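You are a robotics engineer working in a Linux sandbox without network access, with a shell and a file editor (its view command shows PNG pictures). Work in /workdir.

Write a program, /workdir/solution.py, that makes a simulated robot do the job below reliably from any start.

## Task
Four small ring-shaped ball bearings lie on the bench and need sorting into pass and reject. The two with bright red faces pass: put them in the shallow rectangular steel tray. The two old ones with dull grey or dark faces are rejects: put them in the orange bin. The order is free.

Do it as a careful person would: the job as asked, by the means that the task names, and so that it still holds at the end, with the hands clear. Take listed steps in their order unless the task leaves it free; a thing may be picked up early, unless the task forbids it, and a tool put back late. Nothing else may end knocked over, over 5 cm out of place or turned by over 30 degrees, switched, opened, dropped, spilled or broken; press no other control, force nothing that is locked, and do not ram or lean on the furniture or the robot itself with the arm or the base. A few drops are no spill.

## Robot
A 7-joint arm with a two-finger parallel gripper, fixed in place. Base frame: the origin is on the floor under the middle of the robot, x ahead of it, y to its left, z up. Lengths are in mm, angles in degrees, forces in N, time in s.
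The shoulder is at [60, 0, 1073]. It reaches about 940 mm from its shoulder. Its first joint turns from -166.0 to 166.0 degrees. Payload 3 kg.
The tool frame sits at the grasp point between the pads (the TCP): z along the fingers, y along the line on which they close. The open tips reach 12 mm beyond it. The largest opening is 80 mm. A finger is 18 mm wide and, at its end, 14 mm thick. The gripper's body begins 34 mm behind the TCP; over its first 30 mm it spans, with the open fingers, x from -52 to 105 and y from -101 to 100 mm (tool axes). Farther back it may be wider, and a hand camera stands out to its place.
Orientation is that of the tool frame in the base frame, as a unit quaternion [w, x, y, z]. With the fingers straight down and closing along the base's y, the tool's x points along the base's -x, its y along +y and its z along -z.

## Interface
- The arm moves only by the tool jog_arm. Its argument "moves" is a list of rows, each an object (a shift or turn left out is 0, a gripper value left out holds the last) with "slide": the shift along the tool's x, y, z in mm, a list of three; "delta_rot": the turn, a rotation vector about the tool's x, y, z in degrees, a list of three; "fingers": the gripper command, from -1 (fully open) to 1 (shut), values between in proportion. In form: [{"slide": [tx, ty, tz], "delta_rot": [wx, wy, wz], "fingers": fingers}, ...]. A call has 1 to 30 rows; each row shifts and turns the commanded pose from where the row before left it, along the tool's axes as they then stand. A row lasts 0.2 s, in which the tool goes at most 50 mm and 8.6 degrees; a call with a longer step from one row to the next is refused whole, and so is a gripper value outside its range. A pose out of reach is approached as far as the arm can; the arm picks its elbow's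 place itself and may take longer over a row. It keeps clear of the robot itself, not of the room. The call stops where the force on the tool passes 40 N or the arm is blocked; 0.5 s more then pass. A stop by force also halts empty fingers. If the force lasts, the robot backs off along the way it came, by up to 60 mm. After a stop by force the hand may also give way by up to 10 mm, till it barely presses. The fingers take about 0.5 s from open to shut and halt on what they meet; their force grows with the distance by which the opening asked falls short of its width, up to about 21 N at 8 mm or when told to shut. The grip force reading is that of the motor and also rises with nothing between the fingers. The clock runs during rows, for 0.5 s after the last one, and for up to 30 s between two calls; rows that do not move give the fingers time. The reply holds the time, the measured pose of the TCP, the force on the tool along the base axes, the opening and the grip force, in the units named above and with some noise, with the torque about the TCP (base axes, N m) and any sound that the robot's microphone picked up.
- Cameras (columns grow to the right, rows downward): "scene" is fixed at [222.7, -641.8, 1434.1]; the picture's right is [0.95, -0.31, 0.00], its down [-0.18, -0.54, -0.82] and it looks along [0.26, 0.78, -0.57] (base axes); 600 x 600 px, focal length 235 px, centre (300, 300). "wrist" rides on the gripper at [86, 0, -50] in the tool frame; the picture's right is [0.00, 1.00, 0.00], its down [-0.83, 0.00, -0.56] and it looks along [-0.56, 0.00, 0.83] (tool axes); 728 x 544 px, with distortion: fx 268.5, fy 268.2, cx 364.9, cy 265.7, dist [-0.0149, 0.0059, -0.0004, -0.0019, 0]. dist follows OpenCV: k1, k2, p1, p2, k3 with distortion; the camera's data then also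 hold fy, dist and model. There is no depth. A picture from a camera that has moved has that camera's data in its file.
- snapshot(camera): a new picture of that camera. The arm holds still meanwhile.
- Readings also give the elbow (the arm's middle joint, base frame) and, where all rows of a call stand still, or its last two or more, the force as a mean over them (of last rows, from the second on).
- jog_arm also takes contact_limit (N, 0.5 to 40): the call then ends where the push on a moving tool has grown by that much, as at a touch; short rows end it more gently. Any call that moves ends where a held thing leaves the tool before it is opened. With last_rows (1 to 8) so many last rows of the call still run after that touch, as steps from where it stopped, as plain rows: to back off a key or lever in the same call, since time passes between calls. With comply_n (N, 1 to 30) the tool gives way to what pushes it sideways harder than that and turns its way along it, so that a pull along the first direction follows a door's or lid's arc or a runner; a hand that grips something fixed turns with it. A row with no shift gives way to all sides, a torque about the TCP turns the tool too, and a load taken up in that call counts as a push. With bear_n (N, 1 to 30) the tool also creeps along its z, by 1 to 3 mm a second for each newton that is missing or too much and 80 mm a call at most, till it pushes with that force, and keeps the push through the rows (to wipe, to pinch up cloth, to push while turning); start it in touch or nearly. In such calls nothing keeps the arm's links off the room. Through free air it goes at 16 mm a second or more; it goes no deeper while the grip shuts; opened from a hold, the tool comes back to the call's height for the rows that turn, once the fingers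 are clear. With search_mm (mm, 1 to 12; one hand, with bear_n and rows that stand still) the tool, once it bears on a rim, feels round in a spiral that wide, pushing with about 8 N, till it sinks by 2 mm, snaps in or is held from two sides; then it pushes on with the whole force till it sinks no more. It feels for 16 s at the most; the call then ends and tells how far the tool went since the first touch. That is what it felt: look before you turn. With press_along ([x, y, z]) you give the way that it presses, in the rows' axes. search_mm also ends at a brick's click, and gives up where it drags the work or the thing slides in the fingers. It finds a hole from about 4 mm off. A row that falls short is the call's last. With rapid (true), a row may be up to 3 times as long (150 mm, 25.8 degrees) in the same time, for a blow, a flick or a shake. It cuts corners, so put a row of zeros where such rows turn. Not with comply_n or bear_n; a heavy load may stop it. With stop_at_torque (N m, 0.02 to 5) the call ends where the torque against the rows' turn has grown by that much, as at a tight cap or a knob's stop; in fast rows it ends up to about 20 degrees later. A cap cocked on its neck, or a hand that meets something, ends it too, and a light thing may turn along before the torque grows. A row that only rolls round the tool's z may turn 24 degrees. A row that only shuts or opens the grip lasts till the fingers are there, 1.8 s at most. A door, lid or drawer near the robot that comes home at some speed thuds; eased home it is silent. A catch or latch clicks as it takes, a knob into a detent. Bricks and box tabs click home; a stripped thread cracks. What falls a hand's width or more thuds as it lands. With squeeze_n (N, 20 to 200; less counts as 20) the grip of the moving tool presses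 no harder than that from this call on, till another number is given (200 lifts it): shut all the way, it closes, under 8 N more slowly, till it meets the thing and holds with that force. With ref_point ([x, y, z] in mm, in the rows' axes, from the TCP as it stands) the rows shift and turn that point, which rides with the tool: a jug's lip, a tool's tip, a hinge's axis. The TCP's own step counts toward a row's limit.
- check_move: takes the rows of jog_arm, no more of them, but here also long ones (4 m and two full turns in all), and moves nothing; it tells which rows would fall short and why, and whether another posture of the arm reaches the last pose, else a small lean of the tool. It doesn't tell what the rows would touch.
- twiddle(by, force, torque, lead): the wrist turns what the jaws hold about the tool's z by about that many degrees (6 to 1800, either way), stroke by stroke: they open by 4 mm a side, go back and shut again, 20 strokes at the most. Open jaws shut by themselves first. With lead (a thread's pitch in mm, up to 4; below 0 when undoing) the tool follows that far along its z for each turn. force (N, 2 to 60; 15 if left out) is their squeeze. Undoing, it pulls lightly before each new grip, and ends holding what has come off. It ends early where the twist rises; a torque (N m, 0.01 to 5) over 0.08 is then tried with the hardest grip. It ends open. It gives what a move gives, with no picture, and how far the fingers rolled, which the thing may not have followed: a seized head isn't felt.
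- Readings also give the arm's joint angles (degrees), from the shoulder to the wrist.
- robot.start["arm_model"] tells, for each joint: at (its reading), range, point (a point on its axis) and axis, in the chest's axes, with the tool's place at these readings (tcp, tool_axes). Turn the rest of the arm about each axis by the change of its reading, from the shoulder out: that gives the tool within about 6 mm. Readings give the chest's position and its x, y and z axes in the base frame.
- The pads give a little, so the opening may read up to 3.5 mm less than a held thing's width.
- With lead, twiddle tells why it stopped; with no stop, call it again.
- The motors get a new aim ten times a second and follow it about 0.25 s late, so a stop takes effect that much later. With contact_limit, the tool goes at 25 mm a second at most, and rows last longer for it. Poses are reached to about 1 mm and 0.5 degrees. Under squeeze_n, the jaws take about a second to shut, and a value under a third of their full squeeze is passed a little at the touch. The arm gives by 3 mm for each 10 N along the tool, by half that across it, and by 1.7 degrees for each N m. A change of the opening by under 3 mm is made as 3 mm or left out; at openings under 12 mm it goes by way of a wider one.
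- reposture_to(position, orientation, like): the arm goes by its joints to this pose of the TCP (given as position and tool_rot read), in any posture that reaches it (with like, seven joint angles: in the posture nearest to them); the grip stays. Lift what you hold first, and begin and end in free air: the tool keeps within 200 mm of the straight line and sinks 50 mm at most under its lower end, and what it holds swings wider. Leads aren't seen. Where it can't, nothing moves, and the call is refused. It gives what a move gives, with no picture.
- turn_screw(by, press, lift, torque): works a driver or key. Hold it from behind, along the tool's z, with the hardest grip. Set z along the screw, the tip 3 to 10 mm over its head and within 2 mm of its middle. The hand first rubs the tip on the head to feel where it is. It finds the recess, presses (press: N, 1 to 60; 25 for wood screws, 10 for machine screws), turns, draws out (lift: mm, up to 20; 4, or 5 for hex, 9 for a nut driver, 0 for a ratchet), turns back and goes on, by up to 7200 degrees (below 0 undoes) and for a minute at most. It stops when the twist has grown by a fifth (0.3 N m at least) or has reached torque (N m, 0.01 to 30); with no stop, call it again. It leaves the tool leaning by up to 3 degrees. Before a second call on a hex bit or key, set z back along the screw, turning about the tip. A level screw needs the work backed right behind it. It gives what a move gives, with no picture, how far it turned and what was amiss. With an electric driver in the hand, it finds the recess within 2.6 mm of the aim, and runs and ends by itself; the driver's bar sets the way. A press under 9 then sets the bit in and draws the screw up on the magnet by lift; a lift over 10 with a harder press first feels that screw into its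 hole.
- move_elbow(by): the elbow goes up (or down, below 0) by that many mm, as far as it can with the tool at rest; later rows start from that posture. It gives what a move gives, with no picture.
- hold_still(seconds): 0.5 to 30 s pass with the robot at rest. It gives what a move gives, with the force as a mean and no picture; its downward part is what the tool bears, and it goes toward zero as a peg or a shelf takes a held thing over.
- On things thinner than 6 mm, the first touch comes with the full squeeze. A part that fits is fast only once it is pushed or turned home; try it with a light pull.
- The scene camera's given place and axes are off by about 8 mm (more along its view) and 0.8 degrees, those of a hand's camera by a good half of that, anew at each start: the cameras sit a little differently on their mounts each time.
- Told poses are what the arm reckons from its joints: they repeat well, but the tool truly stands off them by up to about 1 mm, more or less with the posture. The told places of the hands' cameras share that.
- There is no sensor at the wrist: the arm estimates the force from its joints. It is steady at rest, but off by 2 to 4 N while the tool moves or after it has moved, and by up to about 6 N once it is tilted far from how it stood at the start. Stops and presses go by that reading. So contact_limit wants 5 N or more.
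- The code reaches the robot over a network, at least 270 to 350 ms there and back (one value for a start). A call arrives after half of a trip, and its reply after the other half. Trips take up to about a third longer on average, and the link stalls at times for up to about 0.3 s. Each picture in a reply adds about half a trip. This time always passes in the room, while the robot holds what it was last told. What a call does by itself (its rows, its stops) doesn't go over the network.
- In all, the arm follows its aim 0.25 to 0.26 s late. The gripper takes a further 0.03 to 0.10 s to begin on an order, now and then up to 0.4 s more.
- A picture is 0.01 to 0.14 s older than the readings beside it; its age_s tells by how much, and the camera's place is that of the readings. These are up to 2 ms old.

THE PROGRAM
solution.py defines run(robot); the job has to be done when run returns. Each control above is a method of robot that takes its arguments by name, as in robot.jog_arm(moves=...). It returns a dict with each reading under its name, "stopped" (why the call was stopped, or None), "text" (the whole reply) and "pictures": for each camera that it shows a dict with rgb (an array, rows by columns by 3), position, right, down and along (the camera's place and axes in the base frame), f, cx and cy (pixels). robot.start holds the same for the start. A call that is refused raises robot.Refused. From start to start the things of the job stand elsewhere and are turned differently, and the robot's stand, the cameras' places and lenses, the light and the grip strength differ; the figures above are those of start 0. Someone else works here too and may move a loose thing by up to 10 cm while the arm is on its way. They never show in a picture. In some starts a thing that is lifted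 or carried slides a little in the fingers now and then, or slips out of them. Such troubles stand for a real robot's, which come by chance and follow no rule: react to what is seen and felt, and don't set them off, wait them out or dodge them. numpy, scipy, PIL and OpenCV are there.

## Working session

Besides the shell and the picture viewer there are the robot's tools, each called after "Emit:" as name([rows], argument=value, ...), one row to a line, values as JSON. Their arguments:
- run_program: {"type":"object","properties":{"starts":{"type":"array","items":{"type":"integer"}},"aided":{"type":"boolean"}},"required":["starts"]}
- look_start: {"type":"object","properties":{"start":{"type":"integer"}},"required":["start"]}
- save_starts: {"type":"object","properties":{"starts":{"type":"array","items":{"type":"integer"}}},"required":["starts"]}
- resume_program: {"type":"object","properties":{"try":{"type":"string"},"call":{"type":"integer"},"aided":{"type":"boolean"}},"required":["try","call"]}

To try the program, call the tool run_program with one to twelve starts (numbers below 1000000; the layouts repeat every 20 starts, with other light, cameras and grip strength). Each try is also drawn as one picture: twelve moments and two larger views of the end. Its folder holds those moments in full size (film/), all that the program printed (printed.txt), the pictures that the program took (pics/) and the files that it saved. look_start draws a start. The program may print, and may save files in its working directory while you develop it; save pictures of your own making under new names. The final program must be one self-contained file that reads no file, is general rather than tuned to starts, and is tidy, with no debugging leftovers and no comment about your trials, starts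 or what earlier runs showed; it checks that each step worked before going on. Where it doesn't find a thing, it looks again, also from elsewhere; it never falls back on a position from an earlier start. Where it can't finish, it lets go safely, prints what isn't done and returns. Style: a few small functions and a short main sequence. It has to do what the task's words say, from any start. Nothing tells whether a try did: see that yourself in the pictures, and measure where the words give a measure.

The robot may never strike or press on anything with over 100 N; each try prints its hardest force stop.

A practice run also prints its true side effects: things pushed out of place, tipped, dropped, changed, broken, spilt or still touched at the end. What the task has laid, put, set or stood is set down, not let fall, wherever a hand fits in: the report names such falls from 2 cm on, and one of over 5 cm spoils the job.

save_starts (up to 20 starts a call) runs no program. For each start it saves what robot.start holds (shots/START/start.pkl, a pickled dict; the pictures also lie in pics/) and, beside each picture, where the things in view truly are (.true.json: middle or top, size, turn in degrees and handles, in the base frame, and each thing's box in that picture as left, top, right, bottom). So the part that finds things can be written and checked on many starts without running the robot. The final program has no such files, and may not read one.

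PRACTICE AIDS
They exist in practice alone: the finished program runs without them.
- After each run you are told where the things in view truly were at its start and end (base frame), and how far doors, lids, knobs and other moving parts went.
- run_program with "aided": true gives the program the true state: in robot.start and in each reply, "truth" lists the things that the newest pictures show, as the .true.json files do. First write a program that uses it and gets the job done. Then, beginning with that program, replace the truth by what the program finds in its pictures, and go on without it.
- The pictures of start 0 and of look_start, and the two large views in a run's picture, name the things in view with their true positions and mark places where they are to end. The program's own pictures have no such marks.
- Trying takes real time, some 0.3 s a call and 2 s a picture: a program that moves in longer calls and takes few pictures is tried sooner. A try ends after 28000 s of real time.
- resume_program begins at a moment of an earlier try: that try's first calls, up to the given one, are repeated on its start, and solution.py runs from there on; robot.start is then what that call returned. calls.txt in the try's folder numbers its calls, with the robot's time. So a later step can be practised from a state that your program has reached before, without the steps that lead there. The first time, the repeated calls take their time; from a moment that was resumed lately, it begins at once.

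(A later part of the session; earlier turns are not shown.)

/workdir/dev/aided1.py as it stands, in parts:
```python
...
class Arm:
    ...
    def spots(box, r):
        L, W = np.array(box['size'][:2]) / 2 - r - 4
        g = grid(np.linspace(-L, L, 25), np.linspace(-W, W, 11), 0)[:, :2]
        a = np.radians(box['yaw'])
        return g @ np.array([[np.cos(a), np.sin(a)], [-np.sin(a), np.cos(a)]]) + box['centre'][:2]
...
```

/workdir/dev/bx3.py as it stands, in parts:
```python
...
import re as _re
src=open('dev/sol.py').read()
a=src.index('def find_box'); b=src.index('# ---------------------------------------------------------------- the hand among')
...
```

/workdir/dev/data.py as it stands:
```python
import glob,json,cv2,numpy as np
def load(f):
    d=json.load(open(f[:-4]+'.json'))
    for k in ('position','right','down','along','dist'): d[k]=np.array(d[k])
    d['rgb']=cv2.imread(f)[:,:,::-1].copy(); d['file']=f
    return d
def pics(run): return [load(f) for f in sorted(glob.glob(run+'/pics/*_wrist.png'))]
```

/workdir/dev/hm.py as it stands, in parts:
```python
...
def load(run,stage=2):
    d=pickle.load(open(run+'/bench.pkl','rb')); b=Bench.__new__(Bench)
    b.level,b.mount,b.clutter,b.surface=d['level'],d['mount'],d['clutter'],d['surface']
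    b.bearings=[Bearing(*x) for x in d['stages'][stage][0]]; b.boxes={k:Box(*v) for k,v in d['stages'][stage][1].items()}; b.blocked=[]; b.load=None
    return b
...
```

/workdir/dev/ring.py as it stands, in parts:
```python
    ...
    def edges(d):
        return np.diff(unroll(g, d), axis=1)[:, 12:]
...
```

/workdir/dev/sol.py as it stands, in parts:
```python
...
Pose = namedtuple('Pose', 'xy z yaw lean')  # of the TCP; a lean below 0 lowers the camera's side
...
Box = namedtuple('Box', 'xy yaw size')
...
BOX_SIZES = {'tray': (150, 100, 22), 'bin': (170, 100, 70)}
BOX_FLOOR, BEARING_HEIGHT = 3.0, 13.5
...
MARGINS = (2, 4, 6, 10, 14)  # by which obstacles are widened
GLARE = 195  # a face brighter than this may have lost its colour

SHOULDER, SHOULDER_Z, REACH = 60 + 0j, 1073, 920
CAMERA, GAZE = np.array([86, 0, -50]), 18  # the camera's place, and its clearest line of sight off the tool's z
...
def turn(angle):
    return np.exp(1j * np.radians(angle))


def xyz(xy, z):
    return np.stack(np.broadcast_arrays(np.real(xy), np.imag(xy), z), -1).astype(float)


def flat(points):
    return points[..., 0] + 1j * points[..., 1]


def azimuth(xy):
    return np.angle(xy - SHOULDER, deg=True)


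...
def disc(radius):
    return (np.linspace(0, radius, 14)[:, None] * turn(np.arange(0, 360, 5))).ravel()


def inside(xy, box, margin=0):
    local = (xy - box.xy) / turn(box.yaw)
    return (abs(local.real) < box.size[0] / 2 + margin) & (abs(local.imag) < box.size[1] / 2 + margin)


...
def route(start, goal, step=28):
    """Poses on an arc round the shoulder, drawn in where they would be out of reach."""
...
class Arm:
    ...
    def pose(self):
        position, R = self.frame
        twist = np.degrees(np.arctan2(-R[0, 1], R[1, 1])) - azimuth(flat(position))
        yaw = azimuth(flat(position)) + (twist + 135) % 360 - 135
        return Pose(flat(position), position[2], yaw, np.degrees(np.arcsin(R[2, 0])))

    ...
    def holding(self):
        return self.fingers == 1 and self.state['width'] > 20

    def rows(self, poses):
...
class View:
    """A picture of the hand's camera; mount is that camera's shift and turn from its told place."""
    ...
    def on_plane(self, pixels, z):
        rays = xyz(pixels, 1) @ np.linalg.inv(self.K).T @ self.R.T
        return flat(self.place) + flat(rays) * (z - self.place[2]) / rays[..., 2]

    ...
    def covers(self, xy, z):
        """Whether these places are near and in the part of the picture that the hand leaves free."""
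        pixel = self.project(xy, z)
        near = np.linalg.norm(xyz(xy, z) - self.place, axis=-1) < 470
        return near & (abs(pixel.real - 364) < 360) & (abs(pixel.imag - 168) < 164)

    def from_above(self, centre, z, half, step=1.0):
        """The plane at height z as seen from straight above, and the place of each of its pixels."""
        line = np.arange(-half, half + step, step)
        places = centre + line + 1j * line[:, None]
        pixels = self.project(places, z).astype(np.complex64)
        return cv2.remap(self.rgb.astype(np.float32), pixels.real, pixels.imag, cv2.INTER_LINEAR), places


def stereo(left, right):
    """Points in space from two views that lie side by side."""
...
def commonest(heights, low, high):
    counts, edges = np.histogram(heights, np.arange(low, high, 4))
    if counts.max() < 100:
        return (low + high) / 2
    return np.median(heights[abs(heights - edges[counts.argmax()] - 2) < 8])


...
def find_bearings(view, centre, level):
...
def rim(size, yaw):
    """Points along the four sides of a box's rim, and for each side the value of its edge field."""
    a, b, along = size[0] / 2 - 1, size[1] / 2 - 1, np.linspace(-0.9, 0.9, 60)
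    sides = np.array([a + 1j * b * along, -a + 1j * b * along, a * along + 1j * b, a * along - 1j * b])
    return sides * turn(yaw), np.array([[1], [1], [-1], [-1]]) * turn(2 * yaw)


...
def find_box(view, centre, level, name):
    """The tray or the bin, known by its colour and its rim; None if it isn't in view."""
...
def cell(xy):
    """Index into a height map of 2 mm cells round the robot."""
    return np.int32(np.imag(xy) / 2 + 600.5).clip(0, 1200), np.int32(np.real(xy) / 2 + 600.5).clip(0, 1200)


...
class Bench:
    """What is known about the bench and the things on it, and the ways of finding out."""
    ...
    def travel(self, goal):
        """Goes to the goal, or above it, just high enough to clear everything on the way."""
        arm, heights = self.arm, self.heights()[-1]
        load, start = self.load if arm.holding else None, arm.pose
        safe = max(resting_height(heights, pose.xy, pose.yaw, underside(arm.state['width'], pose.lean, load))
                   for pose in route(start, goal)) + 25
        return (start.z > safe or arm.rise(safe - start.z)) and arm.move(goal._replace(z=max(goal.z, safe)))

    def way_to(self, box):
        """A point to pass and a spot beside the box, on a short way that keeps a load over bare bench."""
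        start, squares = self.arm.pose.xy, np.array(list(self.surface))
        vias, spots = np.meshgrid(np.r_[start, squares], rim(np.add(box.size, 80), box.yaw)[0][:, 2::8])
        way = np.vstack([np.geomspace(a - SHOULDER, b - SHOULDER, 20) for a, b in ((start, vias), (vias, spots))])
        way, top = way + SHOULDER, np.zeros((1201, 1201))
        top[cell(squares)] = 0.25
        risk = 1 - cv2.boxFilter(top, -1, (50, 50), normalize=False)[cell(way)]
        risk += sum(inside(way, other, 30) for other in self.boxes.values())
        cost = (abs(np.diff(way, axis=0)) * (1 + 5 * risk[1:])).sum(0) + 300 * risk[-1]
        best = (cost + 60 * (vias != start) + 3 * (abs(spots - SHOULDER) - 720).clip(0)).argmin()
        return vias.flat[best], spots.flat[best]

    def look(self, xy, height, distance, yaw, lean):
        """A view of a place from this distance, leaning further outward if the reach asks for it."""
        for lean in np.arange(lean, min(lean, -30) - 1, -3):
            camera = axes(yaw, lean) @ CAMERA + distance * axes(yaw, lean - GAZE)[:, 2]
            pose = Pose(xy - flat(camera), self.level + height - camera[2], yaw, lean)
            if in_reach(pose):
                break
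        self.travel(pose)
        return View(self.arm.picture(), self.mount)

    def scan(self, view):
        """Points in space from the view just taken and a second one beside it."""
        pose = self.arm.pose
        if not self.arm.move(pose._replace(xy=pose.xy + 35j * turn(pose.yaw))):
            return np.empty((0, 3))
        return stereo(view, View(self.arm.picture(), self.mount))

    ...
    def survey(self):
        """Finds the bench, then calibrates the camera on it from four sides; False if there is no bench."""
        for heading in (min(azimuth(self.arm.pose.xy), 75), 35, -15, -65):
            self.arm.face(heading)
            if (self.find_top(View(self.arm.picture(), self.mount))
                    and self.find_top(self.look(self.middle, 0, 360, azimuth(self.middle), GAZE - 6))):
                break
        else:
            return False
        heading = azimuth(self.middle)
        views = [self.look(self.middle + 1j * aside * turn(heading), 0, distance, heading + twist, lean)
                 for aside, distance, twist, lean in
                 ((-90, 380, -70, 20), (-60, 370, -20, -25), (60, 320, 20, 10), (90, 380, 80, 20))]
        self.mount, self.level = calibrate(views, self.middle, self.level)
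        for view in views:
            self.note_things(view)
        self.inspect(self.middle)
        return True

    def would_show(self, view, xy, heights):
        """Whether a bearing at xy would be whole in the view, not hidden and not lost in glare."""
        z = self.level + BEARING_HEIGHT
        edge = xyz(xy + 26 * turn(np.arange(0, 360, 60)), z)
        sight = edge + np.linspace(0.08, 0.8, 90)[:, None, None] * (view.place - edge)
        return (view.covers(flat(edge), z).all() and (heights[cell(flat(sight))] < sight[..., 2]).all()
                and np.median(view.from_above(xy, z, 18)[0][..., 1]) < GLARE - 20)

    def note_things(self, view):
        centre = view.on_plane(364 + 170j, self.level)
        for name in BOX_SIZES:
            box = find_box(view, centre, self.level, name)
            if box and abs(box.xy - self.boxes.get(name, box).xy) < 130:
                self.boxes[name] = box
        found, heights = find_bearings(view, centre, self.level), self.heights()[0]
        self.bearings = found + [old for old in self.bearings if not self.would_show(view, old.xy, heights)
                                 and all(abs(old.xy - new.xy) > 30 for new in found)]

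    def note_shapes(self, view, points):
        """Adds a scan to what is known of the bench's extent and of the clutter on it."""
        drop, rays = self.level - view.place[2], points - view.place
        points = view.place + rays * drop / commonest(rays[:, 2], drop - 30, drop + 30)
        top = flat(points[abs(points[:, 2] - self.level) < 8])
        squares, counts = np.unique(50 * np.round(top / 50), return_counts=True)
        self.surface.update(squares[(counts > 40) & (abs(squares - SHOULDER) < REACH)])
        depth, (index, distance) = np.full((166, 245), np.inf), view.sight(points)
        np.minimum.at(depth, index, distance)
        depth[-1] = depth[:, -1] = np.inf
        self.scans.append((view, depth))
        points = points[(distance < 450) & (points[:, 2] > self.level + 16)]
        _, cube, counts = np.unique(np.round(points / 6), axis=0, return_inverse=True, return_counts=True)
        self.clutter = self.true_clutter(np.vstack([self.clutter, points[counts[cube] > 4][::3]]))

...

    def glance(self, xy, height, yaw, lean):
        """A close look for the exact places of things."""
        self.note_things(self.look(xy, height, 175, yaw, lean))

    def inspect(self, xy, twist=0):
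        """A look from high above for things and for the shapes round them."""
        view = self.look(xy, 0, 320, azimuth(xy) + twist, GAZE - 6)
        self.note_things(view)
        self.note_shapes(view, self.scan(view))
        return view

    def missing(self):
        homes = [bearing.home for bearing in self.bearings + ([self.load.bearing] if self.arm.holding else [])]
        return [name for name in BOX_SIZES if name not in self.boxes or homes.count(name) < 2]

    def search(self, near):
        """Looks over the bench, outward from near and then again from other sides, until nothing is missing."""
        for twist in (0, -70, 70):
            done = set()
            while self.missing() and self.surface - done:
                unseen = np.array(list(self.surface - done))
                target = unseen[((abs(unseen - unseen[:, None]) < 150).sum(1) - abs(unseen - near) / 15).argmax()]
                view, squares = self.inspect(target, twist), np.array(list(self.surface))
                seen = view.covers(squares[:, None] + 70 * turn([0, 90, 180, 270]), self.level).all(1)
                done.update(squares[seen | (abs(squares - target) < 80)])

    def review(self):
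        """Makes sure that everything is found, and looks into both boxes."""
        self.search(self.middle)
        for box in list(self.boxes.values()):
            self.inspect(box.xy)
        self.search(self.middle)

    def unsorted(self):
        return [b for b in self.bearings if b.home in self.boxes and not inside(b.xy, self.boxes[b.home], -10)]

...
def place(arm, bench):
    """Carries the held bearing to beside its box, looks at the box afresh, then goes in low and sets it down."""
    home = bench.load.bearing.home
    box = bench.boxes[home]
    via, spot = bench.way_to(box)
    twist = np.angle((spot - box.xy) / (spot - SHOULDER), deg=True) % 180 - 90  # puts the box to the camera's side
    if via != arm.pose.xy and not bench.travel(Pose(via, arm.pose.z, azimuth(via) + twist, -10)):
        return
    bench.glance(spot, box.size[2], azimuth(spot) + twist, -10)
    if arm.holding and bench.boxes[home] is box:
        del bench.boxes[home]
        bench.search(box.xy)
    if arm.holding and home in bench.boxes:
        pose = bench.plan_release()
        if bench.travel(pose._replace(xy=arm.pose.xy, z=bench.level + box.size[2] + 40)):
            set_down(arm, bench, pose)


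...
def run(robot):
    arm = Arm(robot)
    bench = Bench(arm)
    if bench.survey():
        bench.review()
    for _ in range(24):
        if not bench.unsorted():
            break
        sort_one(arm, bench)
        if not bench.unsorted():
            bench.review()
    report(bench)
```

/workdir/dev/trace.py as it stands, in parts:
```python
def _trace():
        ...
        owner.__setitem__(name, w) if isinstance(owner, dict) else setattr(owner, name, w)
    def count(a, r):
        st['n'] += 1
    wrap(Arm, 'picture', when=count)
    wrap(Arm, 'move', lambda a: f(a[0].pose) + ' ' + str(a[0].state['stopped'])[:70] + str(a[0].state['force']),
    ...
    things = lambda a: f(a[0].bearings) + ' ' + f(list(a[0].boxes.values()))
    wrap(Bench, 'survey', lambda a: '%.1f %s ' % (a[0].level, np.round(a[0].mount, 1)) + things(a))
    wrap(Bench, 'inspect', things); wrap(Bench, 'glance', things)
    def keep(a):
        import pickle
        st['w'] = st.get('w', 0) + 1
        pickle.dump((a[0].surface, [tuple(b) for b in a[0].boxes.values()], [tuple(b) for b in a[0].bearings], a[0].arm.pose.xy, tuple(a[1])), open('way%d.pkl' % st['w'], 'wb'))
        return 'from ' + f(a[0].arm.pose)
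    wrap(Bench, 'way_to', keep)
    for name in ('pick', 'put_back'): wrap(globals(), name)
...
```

View /workdir/dev/v.png

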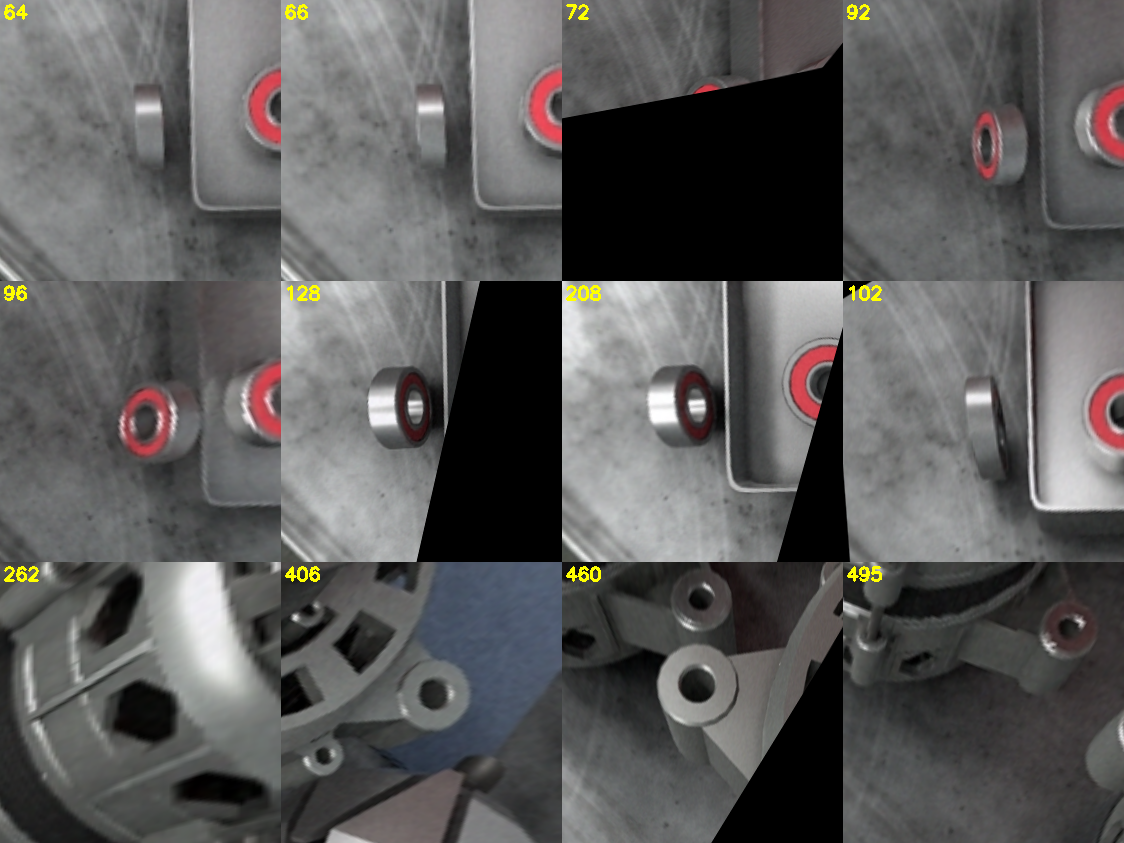

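```bash
cd /workdir; python - <<'EOF'
s = open('dev/sol.py').read()
def rep(a, b):
    global s
    assert s.count(a) == 1, (s.count(a), a)
    s = s.replace(a, b)
def between(a, b, new):
    global s
    i, j = s.index(a), s.index(b)
    s = s[:i] + new + s[j:]

rep("GLARE = 195  # a face brighter than this may have lost its colour\n",
    "GLARE = 195  # a face brighter than this may have lost its colour\nTIME_LIMIT = 1500  # seconds\n")
rep("""        return self.fingers == 1 and self.state['width'] > 20
""", """        return self.fingers == 1 and self.state['width'] > 20 and 'left the tool' not in str(self.state['stopped'])

    @property
    def has_time(self):
        return self.state['time_s'] < TIME_LIMIT
""")
rep("np.meshgrid(np.r_[start, squares], rim(np.add(box.size, 80), box.yaw)[0][:, 2::8])",
    "np.meshgrid(np.r_[start, squares], box.xy + rim(np.add(box.size, 80), box.yaw)[0][:, 2::8])")
rep("""        cost = (abs(np.diff(way, axis=0)) * (1 + 5 * risk[1:])).sum(0) + 300 * risk[-1]
        best = (cost + 60 * (vias != start) + 3 * (abs(spots - SHOULDER) - 720).clip(0)).argmin()
        return vias.flat[best], spots.flat[best]
""", """        cost = (abs(np.diff(way, axis=0)) * (1 + 5 * risk[1:])).sum(0) + 300 * risk[-1] + 60 * (vias != start)
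        cost += 4 * abs(spots - box.xy) + 3 * (abs(spots - SHOULDER) - 720).clip(0)
        return vias.flat[cost.argmin()], spots.flat[cost.argmin()]
""")
between("    def would_show(self", "    def glance(self", '''    def hidden(self, view, xy, heights):
        """The share of the edge of a bearing at xy that known things would hide from the view."""
        edge = xyz(xy + 26 * turn(np.arange(0, 360, 60)), self.level + BEARING_HEIGHT)
        sight = edge + np.linspace(0.08, 0.8, 90)[:, None, None] * (view.place - edge)
        return (heights[cell(flat(sight))] > sight[..., 2]).any(0).mean()

    def would_show(self, view, xy, heights):
        """Whether a bearing at xy would be whole in the view, not hidden and not lost in glare."""
        z = self.level + BEARING_HEIGHT
        return (view.covers(xy + disc(26), z).all() and not self.hidden(view, xy, heights)
                and np.median(view.from_above(xy, z, 18)[0][..., 1]) < GLARE - 20)

    def note_things(self, view):
        """Updates the boxes and bearings from a view, and takes them out of the clutter."""
        centre = view.on_plane(364 + 170j, self.level)
        for name in BOX_SIZES:
            box = find_box(view, centre, self.level, name)
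            if box and abs(box.xy - self.boxes.get(name, box).xy) < 130:
                self.boxes[name] = box
                self.unclutter(inside(flat(self.clutter), box, 14), box.size[2])
        heights = self.heights()[0]
        found = [new for new in find_bearings(view, centre, self.level) if self.hidden(view, new.xy, heights) < 0.6]
        self.bearings = found + [old for old in self.bearings if not self.would_show(view, old.xy, heights)
                                 and all(abs(old.xy - new.xy) > 30 for new in found)]
        for bearing in self.bearings:
            self.unclutter(abs(flat(self.clutter) - bearing.xy) < bearing.diameter / 2 + 14, BEARING_HEIGHT)

    def unclutter(self, which, height):
        self.clutter = self.clutter[~which | (self.clutter[:, 2] > self.level + height + 23)]

    def note_shapes(self, view, points):
        """Adds a scan to what is known of the bench's extent and of the clutter on it."""
        drop, rays = self.level - view.place[2], points - view.place
        points = view.place + rays * drop / commonest(rays[:, 2], drop - 30, drop + 30)
        top = flat(points[abs(points[:, 2] - self.level) < 8])
        squares, counts = np.unique(50 * np.round(top / 50), return_counts=True)
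        self.surface.update(squares[(counts > 40) & (abs(squares - SHOULDER) < REACH)])
        depth, (index, distance) = np.full((166, 245), np.inf), view.sight(points)
        np.minimum.at(depth, index, distance)
        depth[-1] = depth[:, -1] = np.inf
        self.scans = self.scans[-30:] + [(view, depth)]
        points = points[(distance < 450) & (points[:, 2] > self.level + 16)]
        _, cube, counts = np.unique(np.round(points / 6), axis=0, return_inverse=True, return_counts=True)
        self.clutter = self.agreed(np.vstack([self.clutter, points[counts[cube] > 4][::3]]))

    def agreed(self, points):
        """Those points that more scans show than see through."""
        votes = np.zeros(len(points))
        for view, depth in self.scans:
            index, distance = view.sight(points)
            beyond = depth[index] - distance
            trust = np.isfinite(beyond) * np.where(index[0] < 110, 1, 0.5)  # less beside the fingers
            votes += trust * np.select([beyond > 12, beyond > -12], [-1, 1])
        return points[votes >= 1]

''')
rep("        self.scans = self.scans[-30:] + [(view, depth)]\n", "        self.scans.append((view, depth))\n")
rep("self.clutter = self.agreed(np.vstack([self.clutter, points[counts[cube] > 4][::3]]))",
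    "self.clutter = self.agreed(np.unique(np.vstack([self.clutter, 3 * np.round(points[counts[cube] > 4] / 3)]), axis=0))")
rep("""                self.boxes[name] = box
                self.unclutter(inside(flat(self.clutter), box, 14), box.size[2])
        heights""", """                self.boxes[name] = box
        for box in self.boxes.values():
            self.unclutter(inside(flat(self.clutter), box, 14), box.size[2])
        heights""")
rep("""        self.note_things(view)
        self.note_shapes(view, self.scan(view))
""", """        self.note_shapes(view, self.scan(view))
        self.note_things(view)
""")
rep('''    def search(self, near):
        """Looks over the bench, outward from near and then again from other sides, until nothing is missing."""
        for twist in (0, -70, 70):
            done = set()
            while self.missing() and self.surface - done:''', '''    def search(self, near, twists=(0,)):
        """Looks over the bench outward from near, once for each turn of the hand, until nothing is missing."""
        for twist in twists:
            done = set()
            while self.missing() and self.surface - done and self.arm.has_time:''')
rep("""            self.inspect(box.xy)
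        self.search(self.middle)
""", """            self.inspect(box.xy)
        self.search(self.middle, (-70, 70, 0))
""")
rep("        bench.search(box.xy)\n", "        bench.search(box.xy, (0, -70, 70))\n")
rep("""    for _ in range(24):
        if not bench.unsorted():
            break
        sort_one""", """    while bench.unsorted() and arm.has_time:
        sort_one""")
open('dev/sol.py', 'w').write(s)

t = open('dev/trace.py').read()
t = t.replace("""    def count(a, r):
        st['n'] += 1
""", """    began = time.time()
    def count(a, r):
        st['n'] += 1
        if st['n'] > 260 or time.time() - began > 1500: raise SystemExit('dev limit')
""")
open('dev/trace.py', 'w').write(t)
EOF
cat > dev/ways.py <<'EOF'
import sys, glob, pickle, time; sys.path.insert(0,'dev')
import sol, numpy as np, cv2
from types import SimpleNamespace as NS
ims=[]
for f in sys.argv[1:]:
    surface, boxes, bearings, xy, box = pickle.load(open(f,'rb'))
    im=np.zeros((400,400,3),np.uint8); P=lambda p:(int((p.real+300)/3),int((1050-p.imag)/3))
    for q in surface: cv2.rectangle(im,P(q-24-24j),P(q+24+24j),(70,70,70),-1)
    B={('bin' if b[2][2]>50 else 'tray'):sol.Box(*b) for b in boxes}
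    for n,b in B.items():
        for p in (b.xy+sol.rim(b.size,b.yaw)[0]).ravel(): cv2.circle(im,P(p),1,(0,140,255) if n=='bin' else (255,255,255),-1)
    for start,home in [(xy,'bin' if box[2][2]>50 else 'tray')]+[(b[0],b[2]) for b in bearings]:
        bench=sol.Bench(NS(pose=NS(xy=start))); bench.surface=surface; bench.boxes=B
        t=time.process_time(); via,spot=bench.way_to(B[home]); t=time.process_time()-t
        c=(0,0,255) if home=='tray' else (255,200,0)
        for a,b in ((start,via),(via,spot)):
            for p in sol.route(sol.Pose(a,950,sol.azimuth(a),-30),sol.Pose(b,950,sol.azimuth(b),-30),8): cv2.circle(im,P(p.xy),1,c,-1)
        cv2.circle(im,P(start),8,c,1); cv2.circle(im,P(spot),3,(0,255,0),-1)
    cv2.putText(im,f.split('/')[1]+' %.2fs'%t,(3,15),0,.5,(255,255,0),1); ims.append(im)
ims+=[ims[0]*0]*(-len(ims)%4)
cv2.imwrite('dev/v.png',np.vstack([np.hstack(ims[i:i+4]) for i in range(0,len(ims),4)]))
EOF
ls runs/029_start48/*.pkl runs/029_start15/*.pkl | head -3; python dev/ways.py runs/029_*/way1.pkl; awk 'length>120' dev/sol.py
```

```text
runs/029_start15/way1.pkl
runs/029_start15/way2.pkl
runs/029_start15/way3.pkl
        self.clutter = self.agreed(np.unique(np.vstack([self.clutter, 3 * np.round(points[counts[cube] > 4] / 3)]), axis=0))
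```

View /workdir/dev/v.png

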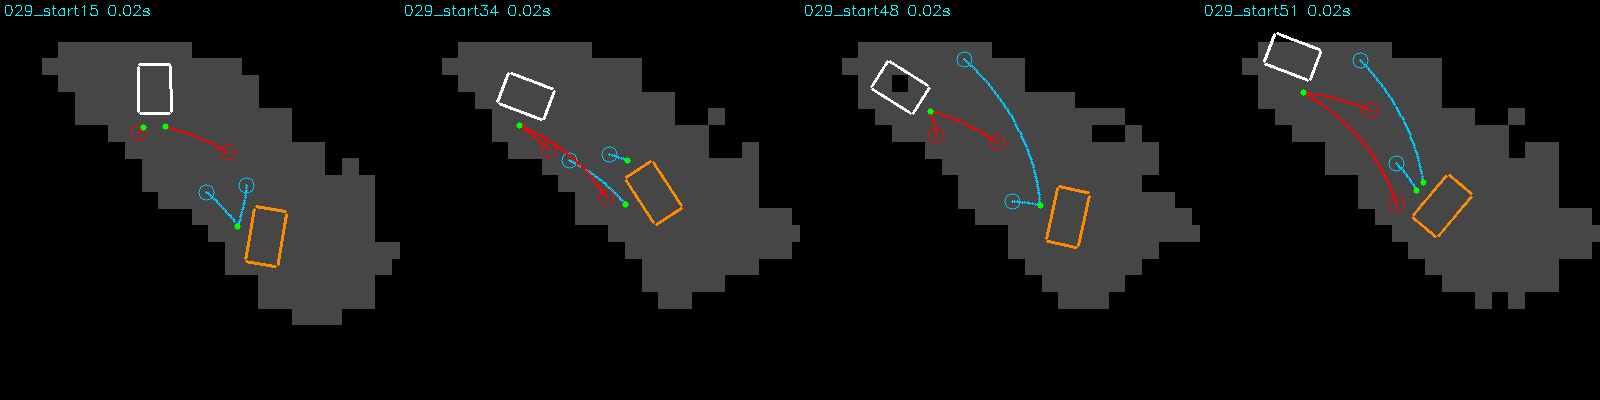

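```bash
cd /workdir; cat > dev/lay.py <<'EOF'
import sys, json, glob; sys.path.insert(0,'dev')
import sol, numpy as np, cv2
ims=[]
for s in range(20):
    T={}
    for k in range(s,120,20):
        for f in glob.glob(f'shots/{k}/pics/*.true.json'):
            for t in json.load(open(f))['things']:
                if any(w in t['name'] for w in ('bearing','parts tray','parts bin')): T[(t['name'],t['size'][0])]=t
        if len(T)==6: break
        T={} if k+20<120 else T
    im=np.zeros((260,300,3),np.uint8); P=lambda p:(int((p.real+200)/4),int((1000-p.imag)/4))
    for (n,d),t in T.items():
        xy=complex(*t['centre'][:2])
        if 'bearing' in n: cv2.circle(im,P(xy),int(d/8),(0,0,255) if 'red' in n else (255,200,0),-1)
        else:
            for p in (xy+sol.rim(t['size'],t['yaw'])[0]).ravel(): cv2.circle(im,P(p),0,(0,140,255) if 'bin' in n else (255,255,255),-1)
    cv2.circle(im,P(60+0j),5,(0,255,0),-1); cv2.putText(im,str(s),(3,15),0,.5,(255,255,0),1); cv2.rectangle(im,(0,0),(299,259),(60,60,60)); ims.append(im)
cv2.imwrite('dev/v.png',np.vstack([np.hstack(ims[i:i+5]) for i in range(0,20,5)]))
EOF
python dev/lay.py
```

```text
(no output)
```

View /workdir/dev/v.png

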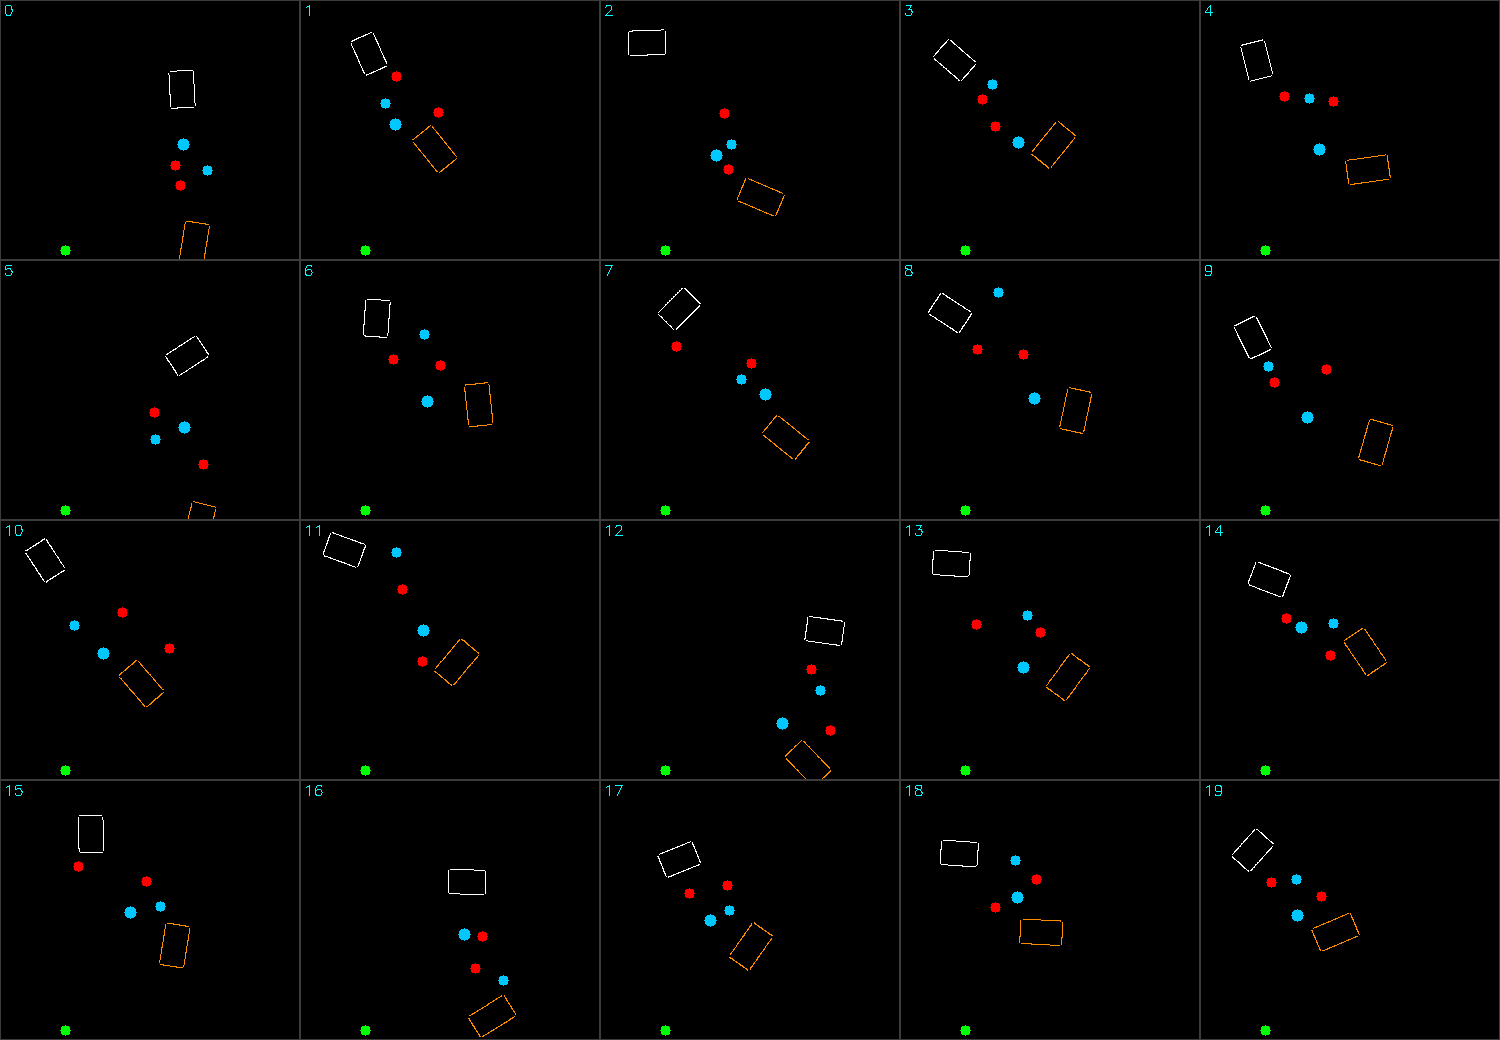

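```bash
cd /workdir; python - <<'EOF'
s = open('dev/sol.py').read()
def rep(a, b):
    global s
    assert s.count(a) == 1, (s.count(a), a)
    s = s.replace(a, b)
def between(a, b, new):
    global s
    i, j = s.index(a), s.index(b)
    s = s[:i] + new + s[j:]
between("    def way_to(self", "    def look(self", '''    def spot_beside(self, box):
        """A spot by the box, on a short way that keeps a load over bare bench and away from its edges."""
        spots = box.xy + rim(np.add(box.size, 80), box.yaw)[0][:, 2::8].ravel()
        ways = SHOULDER + np.geomspace(self.arm.pose.xy - SHOULDER, spots - SHOULDER, 20)
        bench_share = np.exp(-(abs(ways[..., None] - list(self.surface)) / 70) ** 2).sum(-1) / 6
        risk = (1 - bench_share).clip(0) + sum(inside(ways, other, 30) for other in self.boxes.values())
        cost = (abs(np.diff(ways, axis=0)) * (1 + 5 * risk[1:])).sum(0) + 1000 * risk[-1]
        return spots[(cost + 4 * abs(spots - box.xy) + 2 * (abs(spots - SHOULDER) - 720).clip(0)).argmin()]

''')
rep("""    via, spot = bench.way_to(box)
""", """    spot = bench.spot_beside(box)
""")
rep("""    if via != arm.pose.xy and not bench.travel(Pose(via, arm.pose.z, azimuth(via) + twist, -10)):
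        return
""", "")
rep("        self.clutter = self.agreed(np.unique(np.vstack([self.clutter, 3 * np.round(points[counts[cube] > 4] / 3)]), axis=0))\n",
    "        dense = 3 * np.round(points[counts[cube] > 4] / 3)\n        self.clutter = self.agreed(np.unique(np.vstack([self.clutter, dense]), axis=0))\n")
open('dev/sol.py', 'w').write(s)
t = open('dev/trace.py').read().replace("'way_to'", "'spot_beside'")
open('dev/trace.py', 'w').write(t)
t = open('dev/ways.py').read().replace("via,spot=bench.way_to(B[home])", "spot=bench.spot_beside(B[home])").replace("((start,via),(via,spot))", "((start,spot),)")
open('dev/ways.py', 'w').write(t)
EOF
python dev/ways.py runs/029_*/way1.pkl; awk 'length>120' dev/sol.py
cat > dev/replay.py <<'EOF'
"""replay.py RUN pairs... : feed recorded inspect pairs to the bench's notes"""
import sys, time, re; sys.path.insert(0,'dev')
from data import *
import sol
from types import SimpleNamespace as NS
run=sys.argv[1]; last=int(sys.argv[2])
fs = sorted(glob.glob(run+'/pics/*_wrist.png'), key=lambda f:int(f.split('/')[-1].split('_')[0]))
L=open(run+'/log.txt').read()
m=re.search(r'survey  -> True ([\d.]+) \[(.*?)\]',L); b=sol.Bench(NS()); b.level=float(m[1]); b.mount=np.array(m[2].split(),float)
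prev=-5
for n in map(int,re.findall(r' p(\d+) inspect',L)):
    if n>last: break
    if n-prev<2: prev=n; continue
    prev=n; t=time.process_time()
    v,w=(sol.View(load(fs[i]),b.mount) for i in (n-1,n))
    b.note_shapes(v,sol.stereo(v,w)); b.note_things(v)
    print(n,'%.1fs'%(time.process_time()-t),len(b.clutter),' '.join('%s%.0f(%.0f,%.0f)'%(x.home[0],x.diameter,x.xy.real,x.xy.imag) for x in b.bearings),list(b.boxes))
EOF
timeout 500 python dev/replay.py runs/029_start51 142 | awk 'NR<14 || NR%6==0 || NR>54'
```

```text
10 1.7s 423 t40(290,436) b52(292,560) t46(211,720) ['bin']
12 1.7s 6019 t42(290,436) b50(292,560) t46(211,720) ['bin']
14 1.7s 12991 b52(291,560) t46(210,721) b46(185,871) t42(290,436) ['bin']
16 1.6s 13138 t40(290,435) b50(292,559) t46(210,721) b46(185,871) ['bin']
18 1.7s 20018 t40(290,435) b50(292,559) t46(210,721) b46(185,871) ['bin']
20 1.1s 22112 t46(208,720) b46(184,869) t40(290,435) b50(292,559) ['bin', 'tray']
22 1.5s 23403 t40(291,436) b50(292,560) t46(208,720) b46(184,869) ['bin', 'tray']
24 1.1s 24444 b46(183,869) t40(291,436) b50(292,560) t46(208,720) ['bin', 'tray']
26 1.7s 28550 t42(289,436) b50(291,559) t46(211,720) b46(183,869) ['bin', 'tray']
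30 1.1s 29336 t40(290,433) b50(291,559) t46(211,720) b46(183,869) ['bin', 'tray']
32 1.6s 29334 t40(291,436) b50(291,559) t46(211,720) b46(183,869) ['bin', 'tray']
34 1.6s 30537 b52(412,413) t40(290,436) t46(211,720) b46(183,869) ['bin', 'tray']
36 1.1s 33415 b46(184,871) b52(412,413) t40(290,436) t46(211,720) ['bin', 'tray']
49 1.2s 39588 b46(181,870) t46(-49,888) b52(412,413) t40(290,436) ['bin', 'tray']
64 1.8s 44461 b52(414,413) t40(291,435) t46(-47,888) ['bin', 'tray']
76 1.8s 53993 t46(-46,887) t42(290,435) b52(414,413) ['bin', 'tray']
88 1.3s 62422 t40(289,434) t46(-47,889) b52(414,410) ['bin', 'tray']
100 2.0s 65905 t42(288,435) b52(412,411) ['bin', 'tray']
113 1.5s 67561 b52(412,414) t40(291,436) t48(-47,887) ['bin', 'tray']
125 1.7s 70795 t46(-50,888) b52(412,414) t40(291,436) ['bin', 'tray']
127 1.9s 71973 t40(289,437) t46(-50,888) b52(412,414) ['bin', 'tray']
129 2.3s 73866 t40(289,437) t46(-50,888) b52(412,414) ['bin', 'tray']
131 1.9s 74593 t40(289,437) t46(-50,888) b52(412,414) ['bin', 'tray']
133 2.3s 75089 t40(289,437) t46(-50,888) b52(412,414) ['bin', 'tray']
135 1.7s 75103 t46(-48,887) t40(289,437) b52(412,414) ['bin', 'tray']
137 1.7s 75415 t46(-48,887) t40(289,437) b52(412,414) ['bin', 'tray']
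139 2.0s 76099 t46(-48,887) t40(289,437) b52(412,414) ['bin', 'tray']
142 2.4s 77039 t46(-48,887) t40(289,437) b52(412,414) ['bin', 'tray']
```

View /workdir/dev/v.png

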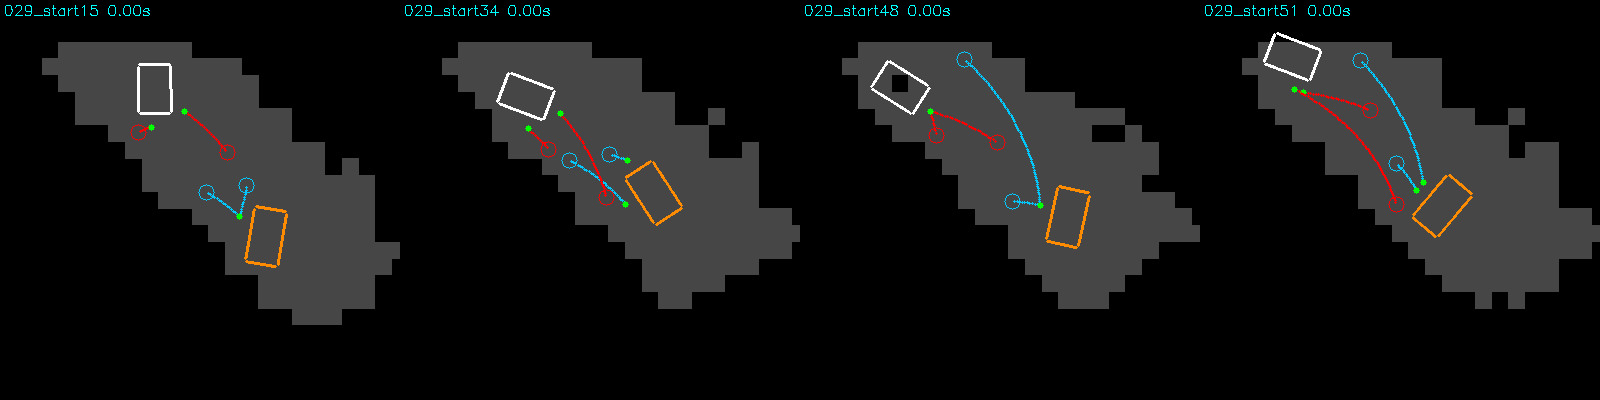

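```bash
cd /workdir; cat dev/sol.py dev/trace.py > solution.py; python -c "import ast;ast.parse(open('/workdir/solution.py').read())"
```

```text
(no output)
```

Emit:
run_program(starts=[34,15,51,48])

```text
start 34: the program ran to its end; ended at 376 s after 186 calls; force stops 0; side effects: none; picture: runs/030_start34/film.png
truly, at the start (base frame, mm): red-sealed bearing middle [145.0, 605.0, 886.0], turned 73.0 degrees; steel parts tray middle [77.0, 762.0, 891.0], turned -21.0 degrees; red-sealed bearing middle [322.0, 458.0, 886.0], turned -110.0 degrees; old bearing middle [332.0, 588.0, 887.0], turned -81.0 degrees; orange parts bin middle [461.0, 473.0, 915.0], turned -56.0 degrees; old bearing middle [206.0, 570.0, 887.0], turned 129.0 degrees
truly, at the end (base frame, mm): red-sealed bearing middle [51.0, 774.0, 890.0], turned 104.0 degrees; steel parts tray middle [77.0, 762.0, 891.0], turned -21.0 degrees; red-sealed bearing middle [101.0, 755.0, 890.0], turned -67.0 degrees; old bearing middle [437.0, 486.0, 890.0], turned -26.0 degrees; orange parts bin middle [461.0, 473.0, 915.0], turned -56.0 degrees; old bearing middle [477.0, 450.0, 890.0], turned 93.0 degrees; fitted regulator middle [276.0, 913.0, 1022.0], turned -45.0 degrees; regulator screw middle [267.0, 937.0, 1009.0], turned -45.0 degrees; regulator screw middle [300.0, 903.0, 1009.0], turned -45.0 degrees; clean alternator middle [297.0, 933.0, 956.0], turned -45.0 degrees; upper middle drawer middle [80.0, 826.0, 736.0], slid to 0.0 (shut 0.0, open 320.0); shaft nut middle [449.0, 774.0, 1026.0], turned -25.0 degrees; ribbed pulley middle [449.0, 774.0, 1017.0], turned -25.0 degrees; pulley-up alternator middle [449.0, 774.0, 956.0], turned -25.0 degrees
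truly, parts that move: vice jaw slides from 0 (shut) to 90 (open) mm: 30 at the start, 30 to 30 on the way, 30 at the end; upper right drawer slides from 0 (shut) to 320 (open) mm: 0 at the start, 0 to 0 on the way, 0 at the end; lamp switch turns from -12 (shut) to 12 (open) degrees: 12 at the start, 12 to 12 on the way, 12 at the end; upper middle drawer slides from 0 (shut) to 320 (open) mm: 0 at the start, 0 to 0 on the way, 0 at the end; lower right drawer slides from 0 (shut) to 320 (open) mm: 0 at the start, 0 to 0 on the way, 0 at the end; lower middle drawer slides from 0 (shut) to 320 (open) mm: 0 at the start, 0 to 0 on the way, 0 at the end
tray: both bearings are in it
bin: both bearings are in it

start 15: the program ran to its end; ended at 430 s after 222 calls; force stops 0; side effects: none; picture: runs/030_start15/film.png
truly, at the start (base frame, mm): red-sealed bearing middle [114.0, 655.0, 886.0], turned -63.0 degrees; steel parts tray middle [164.0, 783.0, 891.0], turned 91.0 degrees; red-sealed bearing middle [384.0, 593.0, 886.0], turned 144.0 degrees; old bearing middle [443.0, 494.0, 887.0], turned -113.0 degrees; orange parts bin middle [499.0, 338.0, 915.0], turned 81.0 degrees; old bearing middle [320.0, 472.0, 887.0], turned 4.0 degrees; shaft nut middle [484.0, 739.0, 1026.0], turned -25.0 degrees; ribbed pulley middle [484.0, 739.0, 1017.0], turned -25.0 degrees
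truly, at the end (base frame, mm): red-sealed bearing middle [163.0, 750.0, 890.0], turned -96.0 degrees; steel parts tray middle [164.0, 784.0, 891.0], turned 91.0 degrees; red-sealed bearing middle [164.0, 799.0, 890.0], turned 117.0 degrees; old bearing middle [507.0, 368.0, 890.0], turned 105.0 degrees; orange parts bin middle [499.0, 338.0, 915.0], turned 81.0 degrees; old bearing middle [496.0, 314.0, 890.0], turned -30.0 degrees; fitted regulator middle [312.0, 878.0, 1022.0], turned -45.0 degrees; regulator screw middle [302.0, 901.0, 1009.0], turned -45.0 degrees; regulator screw middle [336.0, 868.0, 1009.0], turned -45.0 degrees; clean alternator middle [332.0, 898.0, 956.0], turned -45.0 degrees; shaft nut middle [484.0, 739.0, 1026.0], turned -25.0 degrees; ribbed pulley middle [484.0, 739.0, 1017.0], turned -25.0 degrees; upper middle drawer middle [116.0, 791.0, 736.0], slid to 0.0 (shut 0.0, open 320.0); pulley-up alternator middle [485.0, 739.0, 956.0], turned -25.0 degrees
truly, parts that move: upper right drawer slides from 0 (shut) to 320 (open) mm: 0 at the start, 0 to 0 on the way, 0 at the end; vice jaw slides from 0 (shut) to 90 (open) mm: 30 at the start, 30 to 30 on the way, 30 at the end; upper middle drawer slides from 0 (shut) to 320 (open) mm: 0 at the start, 0 to 0 on the way, 0 at the end; lower right drawer slides from 0 (shut) to 320 (open) mm: 0 at the start, 0 to 0 on the way, 0 at the end; lower middle drawer slides from 0 (shut) to 320 (open) mm: 0 at the start, 0 to 0 on the way, 0 at the end
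tray: both bearings are in it
bin: both bearings are in it

start 51: the program ran to its end; ended at 368 s after 162 calls; force stops 0; side effects: none; picture: runs/030_start51/film.png
truly, at the start (base frame, mm): red-sealed bearing middle [291.0, 435.0, 886.0], turned 51.0 degrees; steel parts tray middle [-23.0, 880.0, 891.0], turned 160.0 degrees; red-sealed bearing middle [210.0, 721.0, 886.0], turned 174.0 degrees; old bearing middle [185.0, 870.0, 887.0], turned -146.0 degrees; orange parts bin middle [427.0, 431.0, 915.0], turned 50.0 degrees; old bearing middle [292.0, 559.0, 887.0], turned 177.0 degrees
truly, at the end (base frame, mm): red-sealed bearing middle [11.0, 870.0, 890.0], turned 144.0 degrees; steel parts tray middle [-23.0, 880.0, 891.0], turned 159.0 degrees; red-sealed bearing middle [-50.0, 882.0, 890.0], turned -161.0 degrees; old bearing middle [423.0, 465.0, 890.0], turned -85.0 degrees; orange parts bin middle [427.0, 432.0, 915.0], turned 50.0 degrees; old bearing middle [426.0, 407.0, 890.0], turned 65.0 degrees; fitted regulator middle [277.0, 913.0, 1022.0], turned -45.0 degrees; regulator screw middle [267.0, 937.0, 1009.0], turned -45.0 degrees; upper middle drawer middle [80.0, 826.0, 736.0], slid to 0.0 (shut 0.0, open 320.0); clean alternator middle [297.0, 933.0, 956.0], turned -45.0 degrees; sealed white parts bag middle [-75.0, 1146.0, 904.0]; black screwdriver middle [-163.0, 1102.0, 892.0], turned 10.0 degrees
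truly, parts that move: upper right drawer slides from 0 (shut) to 320 (open) mm: 0 at the start, 0 to 0 on the way, 0 at the end; vice jaw slides from 0 (shut) to 90 (open) mm: 30 at the start, 30 to 30 on the way, 30 at the end; vice handle turns from 0 (shut) to 6480 (open) degrees: 2160 at the start, 2160 to 2160 on the way, 2160 at the end; upper middle drawer slides from 0 (shut) to 320 (open) mm: 0 at the start, 0 to 0 on the way, 0 at the end; lower middle drawer slides from 0 (shut) to 320 (open) mm: 0 at the start, 0 to 0 on the way, 0 at the end; lower right drawer slides from 0 (shut) to 320 (open) mm: 0 at the start, 0 to 0 on the way, 0 at the end
tray: both bearings are in it
bin: both bearings are in it

start 48: the program ran to its end; ended at 402 s after 195 calls; force stops 0; side effects: none; picture: runs/030_start48/film.png
truly, at the start (base frame, mm): red-sealed bearing middle [111.0, 643.0, 886.0], turned 122.0 degrees; steel parts tray middle [0.0, 788.0, 891.0], turned -33.0 degrees; red-sealed bearing middle [292.0, 622.0, 886.0], turned 111.0 degrees; old bearing middle [194.0, 871.0, 887.0], turned 50.0 degrees; orange parts bin middle [503.0, 398.0, 915.0], turned 78.0 degrees; old bearing middle [339.0, 445.0, 887.0], turned -39.0 degrees
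truly, at the end (base frame, mm): red-sealed bearing middle [24.0, 777.0, 890.0], turned 40.0 degrees; steel parts tray middle [0.0, 788.0, 891.0], turned -33.0 degrees; red-sealed bearing middle [-26.0, 792.0, 890.0], turned 124.0 degrees; old bearing middle [507.0, 430.0, 890.0], turned -86.0 degrees; orange parts bin middle [502.0, 398.0, 915.0], turned 78.0 degrees; old bearing middle [501.0, 372.0, 890.0], turned -75.0 degrees; fitted regulator middle [241.0, 948.0, 1022.0], turned -45.0 degrees; regulator screw middle [231.0, 972.0, 1009.0], turned -45.0 degrees; regulator screw middle [264.0, 939.0, 1009.0], turned -45.0 degrees; clean alternator middle [261.0, 969.0, 956.0], turned -45.0 degrees; upper middle drawer middle [45.0, 862.0, 736.0], slid to 0.0 (shut 0.0, open 320.0)
truly, parts that move: upper right drawer slides from 0 (shut) to 320 (open) mm: 0 at the start, 0 to 0 on the way, 0 at the end; vice jaw slides from 0 (shut) to 90 (open) mm: 30 at the start, 30 to 30 on the way, 30 at the end; vice handle turns from 0 (shut) to 6480 (open) degrees: 2160 at the start, 2160 to 2160 on the way, 2160 at the end; upper middle drawer slides from 0 (shut) to 320 (open) mm: 0 at the start, 0 to 0 on the way, 0 at the end; lower right drawer slides from 0 (shut) to 320 (open) mm: 0 at the start, 0 to 0 on the way, 0 at the end; lower middle drawer slides from 0 (shut) to 320 (open) mm: 0 at the start, 0 to 0 on the way, 0 at the end
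tray: both bearings are in it
bin: both bearings are in it
```

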